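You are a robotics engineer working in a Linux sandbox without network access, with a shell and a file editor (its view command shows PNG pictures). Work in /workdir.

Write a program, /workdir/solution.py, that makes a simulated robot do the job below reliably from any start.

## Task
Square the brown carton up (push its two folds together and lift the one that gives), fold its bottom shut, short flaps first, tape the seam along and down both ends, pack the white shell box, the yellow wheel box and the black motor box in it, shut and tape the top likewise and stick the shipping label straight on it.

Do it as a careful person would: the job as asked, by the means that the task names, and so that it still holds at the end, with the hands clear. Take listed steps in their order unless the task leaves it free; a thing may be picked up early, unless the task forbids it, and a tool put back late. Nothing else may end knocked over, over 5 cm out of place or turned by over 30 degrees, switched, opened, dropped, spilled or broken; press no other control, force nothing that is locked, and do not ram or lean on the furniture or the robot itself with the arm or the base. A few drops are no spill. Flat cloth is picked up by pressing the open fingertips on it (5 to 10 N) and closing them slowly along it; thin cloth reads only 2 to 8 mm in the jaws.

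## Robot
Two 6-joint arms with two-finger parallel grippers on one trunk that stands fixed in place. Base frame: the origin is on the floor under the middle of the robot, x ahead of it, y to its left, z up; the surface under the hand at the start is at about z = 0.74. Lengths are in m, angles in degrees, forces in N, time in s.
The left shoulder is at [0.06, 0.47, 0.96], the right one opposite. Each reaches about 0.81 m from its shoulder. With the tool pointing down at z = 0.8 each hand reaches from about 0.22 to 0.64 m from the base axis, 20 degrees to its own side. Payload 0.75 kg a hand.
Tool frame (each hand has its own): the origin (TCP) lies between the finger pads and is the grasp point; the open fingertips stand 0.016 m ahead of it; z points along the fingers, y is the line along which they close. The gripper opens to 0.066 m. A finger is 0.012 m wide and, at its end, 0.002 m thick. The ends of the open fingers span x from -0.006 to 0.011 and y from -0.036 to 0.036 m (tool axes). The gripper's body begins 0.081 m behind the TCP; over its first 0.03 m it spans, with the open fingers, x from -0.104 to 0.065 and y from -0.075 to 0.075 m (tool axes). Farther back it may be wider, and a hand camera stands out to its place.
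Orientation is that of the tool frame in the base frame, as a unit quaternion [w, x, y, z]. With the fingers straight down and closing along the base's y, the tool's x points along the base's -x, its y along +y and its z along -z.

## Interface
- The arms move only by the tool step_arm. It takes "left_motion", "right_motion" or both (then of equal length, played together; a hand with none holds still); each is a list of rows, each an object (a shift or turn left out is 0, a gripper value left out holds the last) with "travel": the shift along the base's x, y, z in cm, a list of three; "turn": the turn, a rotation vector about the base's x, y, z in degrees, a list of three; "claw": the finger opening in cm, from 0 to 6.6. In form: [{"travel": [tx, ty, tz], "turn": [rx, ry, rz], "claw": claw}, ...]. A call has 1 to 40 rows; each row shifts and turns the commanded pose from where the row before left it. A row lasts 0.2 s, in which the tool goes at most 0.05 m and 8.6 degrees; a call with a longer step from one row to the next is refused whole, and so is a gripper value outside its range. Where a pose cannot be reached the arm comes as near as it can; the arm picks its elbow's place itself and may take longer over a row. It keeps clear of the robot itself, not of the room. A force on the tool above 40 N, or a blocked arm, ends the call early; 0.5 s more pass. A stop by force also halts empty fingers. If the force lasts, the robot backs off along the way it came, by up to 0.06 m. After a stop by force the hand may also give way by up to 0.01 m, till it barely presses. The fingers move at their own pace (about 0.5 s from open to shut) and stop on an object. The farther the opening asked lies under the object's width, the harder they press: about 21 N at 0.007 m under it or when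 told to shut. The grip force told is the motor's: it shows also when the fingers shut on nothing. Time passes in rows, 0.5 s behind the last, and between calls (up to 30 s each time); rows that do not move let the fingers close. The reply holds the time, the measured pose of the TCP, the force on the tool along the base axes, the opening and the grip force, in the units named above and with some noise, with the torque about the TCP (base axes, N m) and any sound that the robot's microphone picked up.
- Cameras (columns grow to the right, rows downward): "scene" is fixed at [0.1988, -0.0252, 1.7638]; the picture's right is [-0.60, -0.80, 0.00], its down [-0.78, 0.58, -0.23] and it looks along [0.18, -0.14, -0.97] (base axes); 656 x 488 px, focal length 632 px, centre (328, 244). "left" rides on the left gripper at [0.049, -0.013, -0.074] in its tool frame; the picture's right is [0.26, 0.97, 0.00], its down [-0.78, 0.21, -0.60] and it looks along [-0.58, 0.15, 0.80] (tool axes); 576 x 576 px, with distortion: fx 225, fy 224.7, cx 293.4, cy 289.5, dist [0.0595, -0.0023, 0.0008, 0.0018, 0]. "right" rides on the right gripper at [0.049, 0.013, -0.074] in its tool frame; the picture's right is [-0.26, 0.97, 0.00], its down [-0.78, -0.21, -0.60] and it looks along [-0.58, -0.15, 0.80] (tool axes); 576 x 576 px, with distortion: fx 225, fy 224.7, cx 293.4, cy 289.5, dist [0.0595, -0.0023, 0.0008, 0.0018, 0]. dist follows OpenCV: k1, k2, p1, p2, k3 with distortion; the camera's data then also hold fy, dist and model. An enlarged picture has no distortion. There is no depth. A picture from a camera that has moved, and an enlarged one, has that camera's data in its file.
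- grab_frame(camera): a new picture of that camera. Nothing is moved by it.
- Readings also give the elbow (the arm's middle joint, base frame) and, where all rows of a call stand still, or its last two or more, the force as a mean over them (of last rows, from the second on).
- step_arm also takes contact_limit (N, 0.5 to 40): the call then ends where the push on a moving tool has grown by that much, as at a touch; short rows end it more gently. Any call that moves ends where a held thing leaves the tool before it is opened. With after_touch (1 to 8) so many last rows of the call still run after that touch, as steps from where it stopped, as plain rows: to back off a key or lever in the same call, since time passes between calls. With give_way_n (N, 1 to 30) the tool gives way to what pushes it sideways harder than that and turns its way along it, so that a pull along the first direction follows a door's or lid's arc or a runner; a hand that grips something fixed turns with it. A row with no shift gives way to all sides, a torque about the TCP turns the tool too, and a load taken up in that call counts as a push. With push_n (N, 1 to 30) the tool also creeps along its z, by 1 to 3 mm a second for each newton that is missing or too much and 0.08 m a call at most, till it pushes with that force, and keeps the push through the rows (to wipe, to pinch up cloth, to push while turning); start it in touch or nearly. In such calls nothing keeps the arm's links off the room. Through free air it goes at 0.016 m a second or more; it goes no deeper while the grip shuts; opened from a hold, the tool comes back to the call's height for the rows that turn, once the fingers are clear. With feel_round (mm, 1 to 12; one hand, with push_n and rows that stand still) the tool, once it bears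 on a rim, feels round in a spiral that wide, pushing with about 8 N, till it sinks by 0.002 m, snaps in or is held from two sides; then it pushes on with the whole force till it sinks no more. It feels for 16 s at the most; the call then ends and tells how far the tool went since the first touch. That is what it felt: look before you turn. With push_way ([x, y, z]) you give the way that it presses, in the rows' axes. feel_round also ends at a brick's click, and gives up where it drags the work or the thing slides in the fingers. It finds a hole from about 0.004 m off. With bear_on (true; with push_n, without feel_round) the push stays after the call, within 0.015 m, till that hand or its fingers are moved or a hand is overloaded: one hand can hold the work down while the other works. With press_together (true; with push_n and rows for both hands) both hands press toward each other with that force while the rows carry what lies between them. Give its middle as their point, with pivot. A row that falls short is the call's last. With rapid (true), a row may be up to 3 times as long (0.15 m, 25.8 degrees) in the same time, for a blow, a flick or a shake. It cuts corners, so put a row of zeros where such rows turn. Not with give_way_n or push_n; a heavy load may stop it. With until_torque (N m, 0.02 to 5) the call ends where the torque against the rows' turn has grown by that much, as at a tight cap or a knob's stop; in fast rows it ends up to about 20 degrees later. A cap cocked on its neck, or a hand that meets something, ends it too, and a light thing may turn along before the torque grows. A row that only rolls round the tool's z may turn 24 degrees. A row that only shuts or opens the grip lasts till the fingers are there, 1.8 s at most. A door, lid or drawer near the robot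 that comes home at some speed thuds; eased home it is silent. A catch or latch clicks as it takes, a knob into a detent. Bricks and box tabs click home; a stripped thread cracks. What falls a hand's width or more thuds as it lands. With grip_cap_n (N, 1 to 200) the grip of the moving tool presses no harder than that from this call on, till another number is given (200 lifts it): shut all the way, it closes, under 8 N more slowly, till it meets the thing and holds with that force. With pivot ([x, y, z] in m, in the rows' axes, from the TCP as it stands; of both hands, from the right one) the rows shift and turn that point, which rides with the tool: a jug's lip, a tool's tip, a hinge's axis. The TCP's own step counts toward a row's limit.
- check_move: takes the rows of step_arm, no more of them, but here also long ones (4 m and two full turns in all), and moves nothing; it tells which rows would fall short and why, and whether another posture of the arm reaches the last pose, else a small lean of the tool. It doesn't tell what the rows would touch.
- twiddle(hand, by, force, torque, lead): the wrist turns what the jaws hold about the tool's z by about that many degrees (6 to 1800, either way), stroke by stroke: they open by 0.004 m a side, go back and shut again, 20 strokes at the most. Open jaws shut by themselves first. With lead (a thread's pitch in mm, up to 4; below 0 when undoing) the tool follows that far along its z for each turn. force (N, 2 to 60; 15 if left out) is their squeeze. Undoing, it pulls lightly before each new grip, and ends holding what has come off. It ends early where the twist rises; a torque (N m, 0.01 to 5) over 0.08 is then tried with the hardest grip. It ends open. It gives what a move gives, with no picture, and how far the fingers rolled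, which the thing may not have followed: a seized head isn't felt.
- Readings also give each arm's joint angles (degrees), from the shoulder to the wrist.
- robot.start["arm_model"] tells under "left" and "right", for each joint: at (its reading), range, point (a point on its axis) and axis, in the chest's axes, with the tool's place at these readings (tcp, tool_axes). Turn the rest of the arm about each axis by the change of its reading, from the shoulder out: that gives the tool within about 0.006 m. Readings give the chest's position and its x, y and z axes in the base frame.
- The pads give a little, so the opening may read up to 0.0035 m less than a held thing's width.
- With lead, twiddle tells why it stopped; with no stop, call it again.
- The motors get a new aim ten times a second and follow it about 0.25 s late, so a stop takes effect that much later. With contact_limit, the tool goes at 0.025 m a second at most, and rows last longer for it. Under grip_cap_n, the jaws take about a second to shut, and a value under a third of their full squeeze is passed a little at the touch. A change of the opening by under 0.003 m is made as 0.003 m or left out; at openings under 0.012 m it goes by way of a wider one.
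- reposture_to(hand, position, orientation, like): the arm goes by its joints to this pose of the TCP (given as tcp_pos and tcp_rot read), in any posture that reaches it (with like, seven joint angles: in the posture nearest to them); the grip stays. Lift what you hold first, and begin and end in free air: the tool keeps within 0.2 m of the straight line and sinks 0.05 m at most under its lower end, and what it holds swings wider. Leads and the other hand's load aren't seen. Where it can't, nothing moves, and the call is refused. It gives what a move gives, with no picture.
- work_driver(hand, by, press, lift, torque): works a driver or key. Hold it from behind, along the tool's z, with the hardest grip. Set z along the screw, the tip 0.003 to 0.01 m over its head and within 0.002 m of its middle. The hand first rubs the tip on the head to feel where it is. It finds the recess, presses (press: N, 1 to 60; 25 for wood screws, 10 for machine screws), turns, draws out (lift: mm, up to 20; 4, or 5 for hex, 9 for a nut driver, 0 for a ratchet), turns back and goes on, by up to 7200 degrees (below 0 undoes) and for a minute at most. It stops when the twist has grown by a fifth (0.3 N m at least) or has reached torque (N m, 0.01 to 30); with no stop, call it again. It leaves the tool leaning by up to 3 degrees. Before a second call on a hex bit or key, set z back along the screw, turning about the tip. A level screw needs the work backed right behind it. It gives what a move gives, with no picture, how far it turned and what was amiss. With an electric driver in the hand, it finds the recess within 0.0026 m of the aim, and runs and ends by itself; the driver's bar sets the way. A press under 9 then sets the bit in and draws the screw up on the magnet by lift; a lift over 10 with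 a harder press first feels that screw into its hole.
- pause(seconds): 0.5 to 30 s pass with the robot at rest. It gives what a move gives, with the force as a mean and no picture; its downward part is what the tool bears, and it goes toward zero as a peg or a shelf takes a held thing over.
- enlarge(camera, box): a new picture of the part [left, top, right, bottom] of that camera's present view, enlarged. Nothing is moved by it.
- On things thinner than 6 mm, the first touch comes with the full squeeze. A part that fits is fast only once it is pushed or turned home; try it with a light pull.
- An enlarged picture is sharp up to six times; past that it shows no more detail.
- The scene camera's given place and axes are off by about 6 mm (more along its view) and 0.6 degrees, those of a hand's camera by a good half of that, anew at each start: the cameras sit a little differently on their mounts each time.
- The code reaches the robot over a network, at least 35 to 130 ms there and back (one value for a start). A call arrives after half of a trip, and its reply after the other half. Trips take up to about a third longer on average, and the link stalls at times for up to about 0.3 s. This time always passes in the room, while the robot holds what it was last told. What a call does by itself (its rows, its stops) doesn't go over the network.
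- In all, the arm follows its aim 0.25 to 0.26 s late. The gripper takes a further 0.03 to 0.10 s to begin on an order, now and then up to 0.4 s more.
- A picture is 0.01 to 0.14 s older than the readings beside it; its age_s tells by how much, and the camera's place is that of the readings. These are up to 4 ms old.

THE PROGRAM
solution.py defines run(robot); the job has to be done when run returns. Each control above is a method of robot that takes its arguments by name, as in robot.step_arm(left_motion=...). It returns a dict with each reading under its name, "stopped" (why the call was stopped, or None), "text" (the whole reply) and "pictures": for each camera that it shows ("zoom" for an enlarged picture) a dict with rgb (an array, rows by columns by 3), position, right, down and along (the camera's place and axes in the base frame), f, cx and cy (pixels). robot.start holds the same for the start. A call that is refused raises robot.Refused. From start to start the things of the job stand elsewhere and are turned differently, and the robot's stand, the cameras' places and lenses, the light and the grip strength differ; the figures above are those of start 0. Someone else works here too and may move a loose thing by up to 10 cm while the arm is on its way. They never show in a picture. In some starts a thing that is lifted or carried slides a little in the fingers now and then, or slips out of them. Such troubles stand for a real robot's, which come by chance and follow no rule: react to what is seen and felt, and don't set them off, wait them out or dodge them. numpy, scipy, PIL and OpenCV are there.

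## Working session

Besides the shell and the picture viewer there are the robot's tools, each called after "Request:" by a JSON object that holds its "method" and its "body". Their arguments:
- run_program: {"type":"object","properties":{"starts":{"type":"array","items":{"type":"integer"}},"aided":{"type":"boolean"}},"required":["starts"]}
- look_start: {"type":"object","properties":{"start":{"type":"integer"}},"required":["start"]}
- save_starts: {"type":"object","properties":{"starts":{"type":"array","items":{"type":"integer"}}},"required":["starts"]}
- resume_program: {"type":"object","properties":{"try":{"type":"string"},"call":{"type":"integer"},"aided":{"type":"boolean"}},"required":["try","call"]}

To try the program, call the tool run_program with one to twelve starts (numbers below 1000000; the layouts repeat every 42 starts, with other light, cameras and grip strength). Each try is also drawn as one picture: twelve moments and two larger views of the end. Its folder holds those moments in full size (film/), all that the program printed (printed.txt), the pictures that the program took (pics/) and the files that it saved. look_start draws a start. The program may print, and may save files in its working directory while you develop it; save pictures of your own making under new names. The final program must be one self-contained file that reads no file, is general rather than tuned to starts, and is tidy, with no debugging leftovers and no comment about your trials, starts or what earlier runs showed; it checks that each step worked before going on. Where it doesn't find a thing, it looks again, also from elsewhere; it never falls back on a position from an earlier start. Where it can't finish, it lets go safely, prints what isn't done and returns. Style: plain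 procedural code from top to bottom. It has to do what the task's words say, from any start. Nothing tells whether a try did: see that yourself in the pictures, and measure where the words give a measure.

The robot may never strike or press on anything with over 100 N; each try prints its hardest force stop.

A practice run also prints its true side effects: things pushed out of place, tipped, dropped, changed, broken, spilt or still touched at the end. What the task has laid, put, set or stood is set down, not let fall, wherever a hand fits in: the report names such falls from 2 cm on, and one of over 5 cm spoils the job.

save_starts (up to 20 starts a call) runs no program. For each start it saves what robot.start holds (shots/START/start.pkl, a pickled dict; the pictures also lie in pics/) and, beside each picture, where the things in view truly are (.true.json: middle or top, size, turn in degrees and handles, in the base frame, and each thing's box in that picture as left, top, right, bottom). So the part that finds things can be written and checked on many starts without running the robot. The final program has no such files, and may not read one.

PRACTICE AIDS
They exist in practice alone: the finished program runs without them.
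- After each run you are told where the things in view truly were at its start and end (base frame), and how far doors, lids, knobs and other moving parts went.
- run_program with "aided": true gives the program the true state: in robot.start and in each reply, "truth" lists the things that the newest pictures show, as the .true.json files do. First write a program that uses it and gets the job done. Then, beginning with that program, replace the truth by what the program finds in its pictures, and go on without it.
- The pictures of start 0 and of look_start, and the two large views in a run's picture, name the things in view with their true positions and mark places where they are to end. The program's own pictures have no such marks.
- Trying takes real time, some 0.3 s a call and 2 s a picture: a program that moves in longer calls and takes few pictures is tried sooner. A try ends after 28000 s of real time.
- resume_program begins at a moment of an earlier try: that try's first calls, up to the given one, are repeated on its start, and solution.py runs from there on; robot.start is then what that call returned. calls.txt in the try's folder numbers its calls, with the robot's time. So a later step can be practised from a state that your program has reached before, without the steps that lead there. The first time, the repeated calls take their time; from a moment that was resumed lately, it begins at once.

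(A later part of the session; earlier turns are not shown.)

View /workdir/dev/out/a.png

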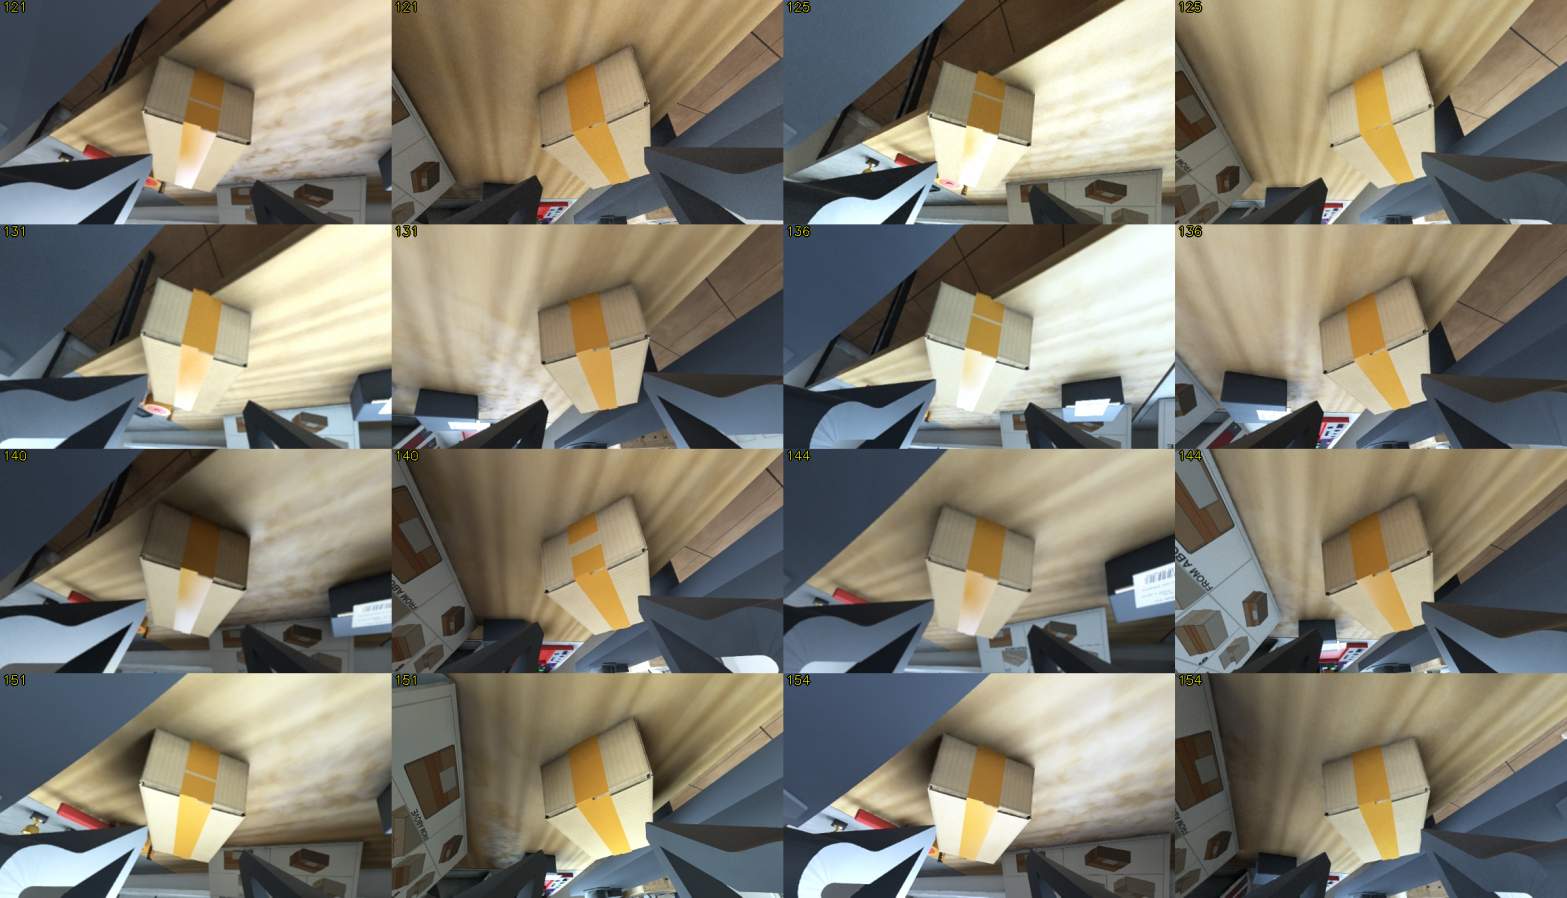

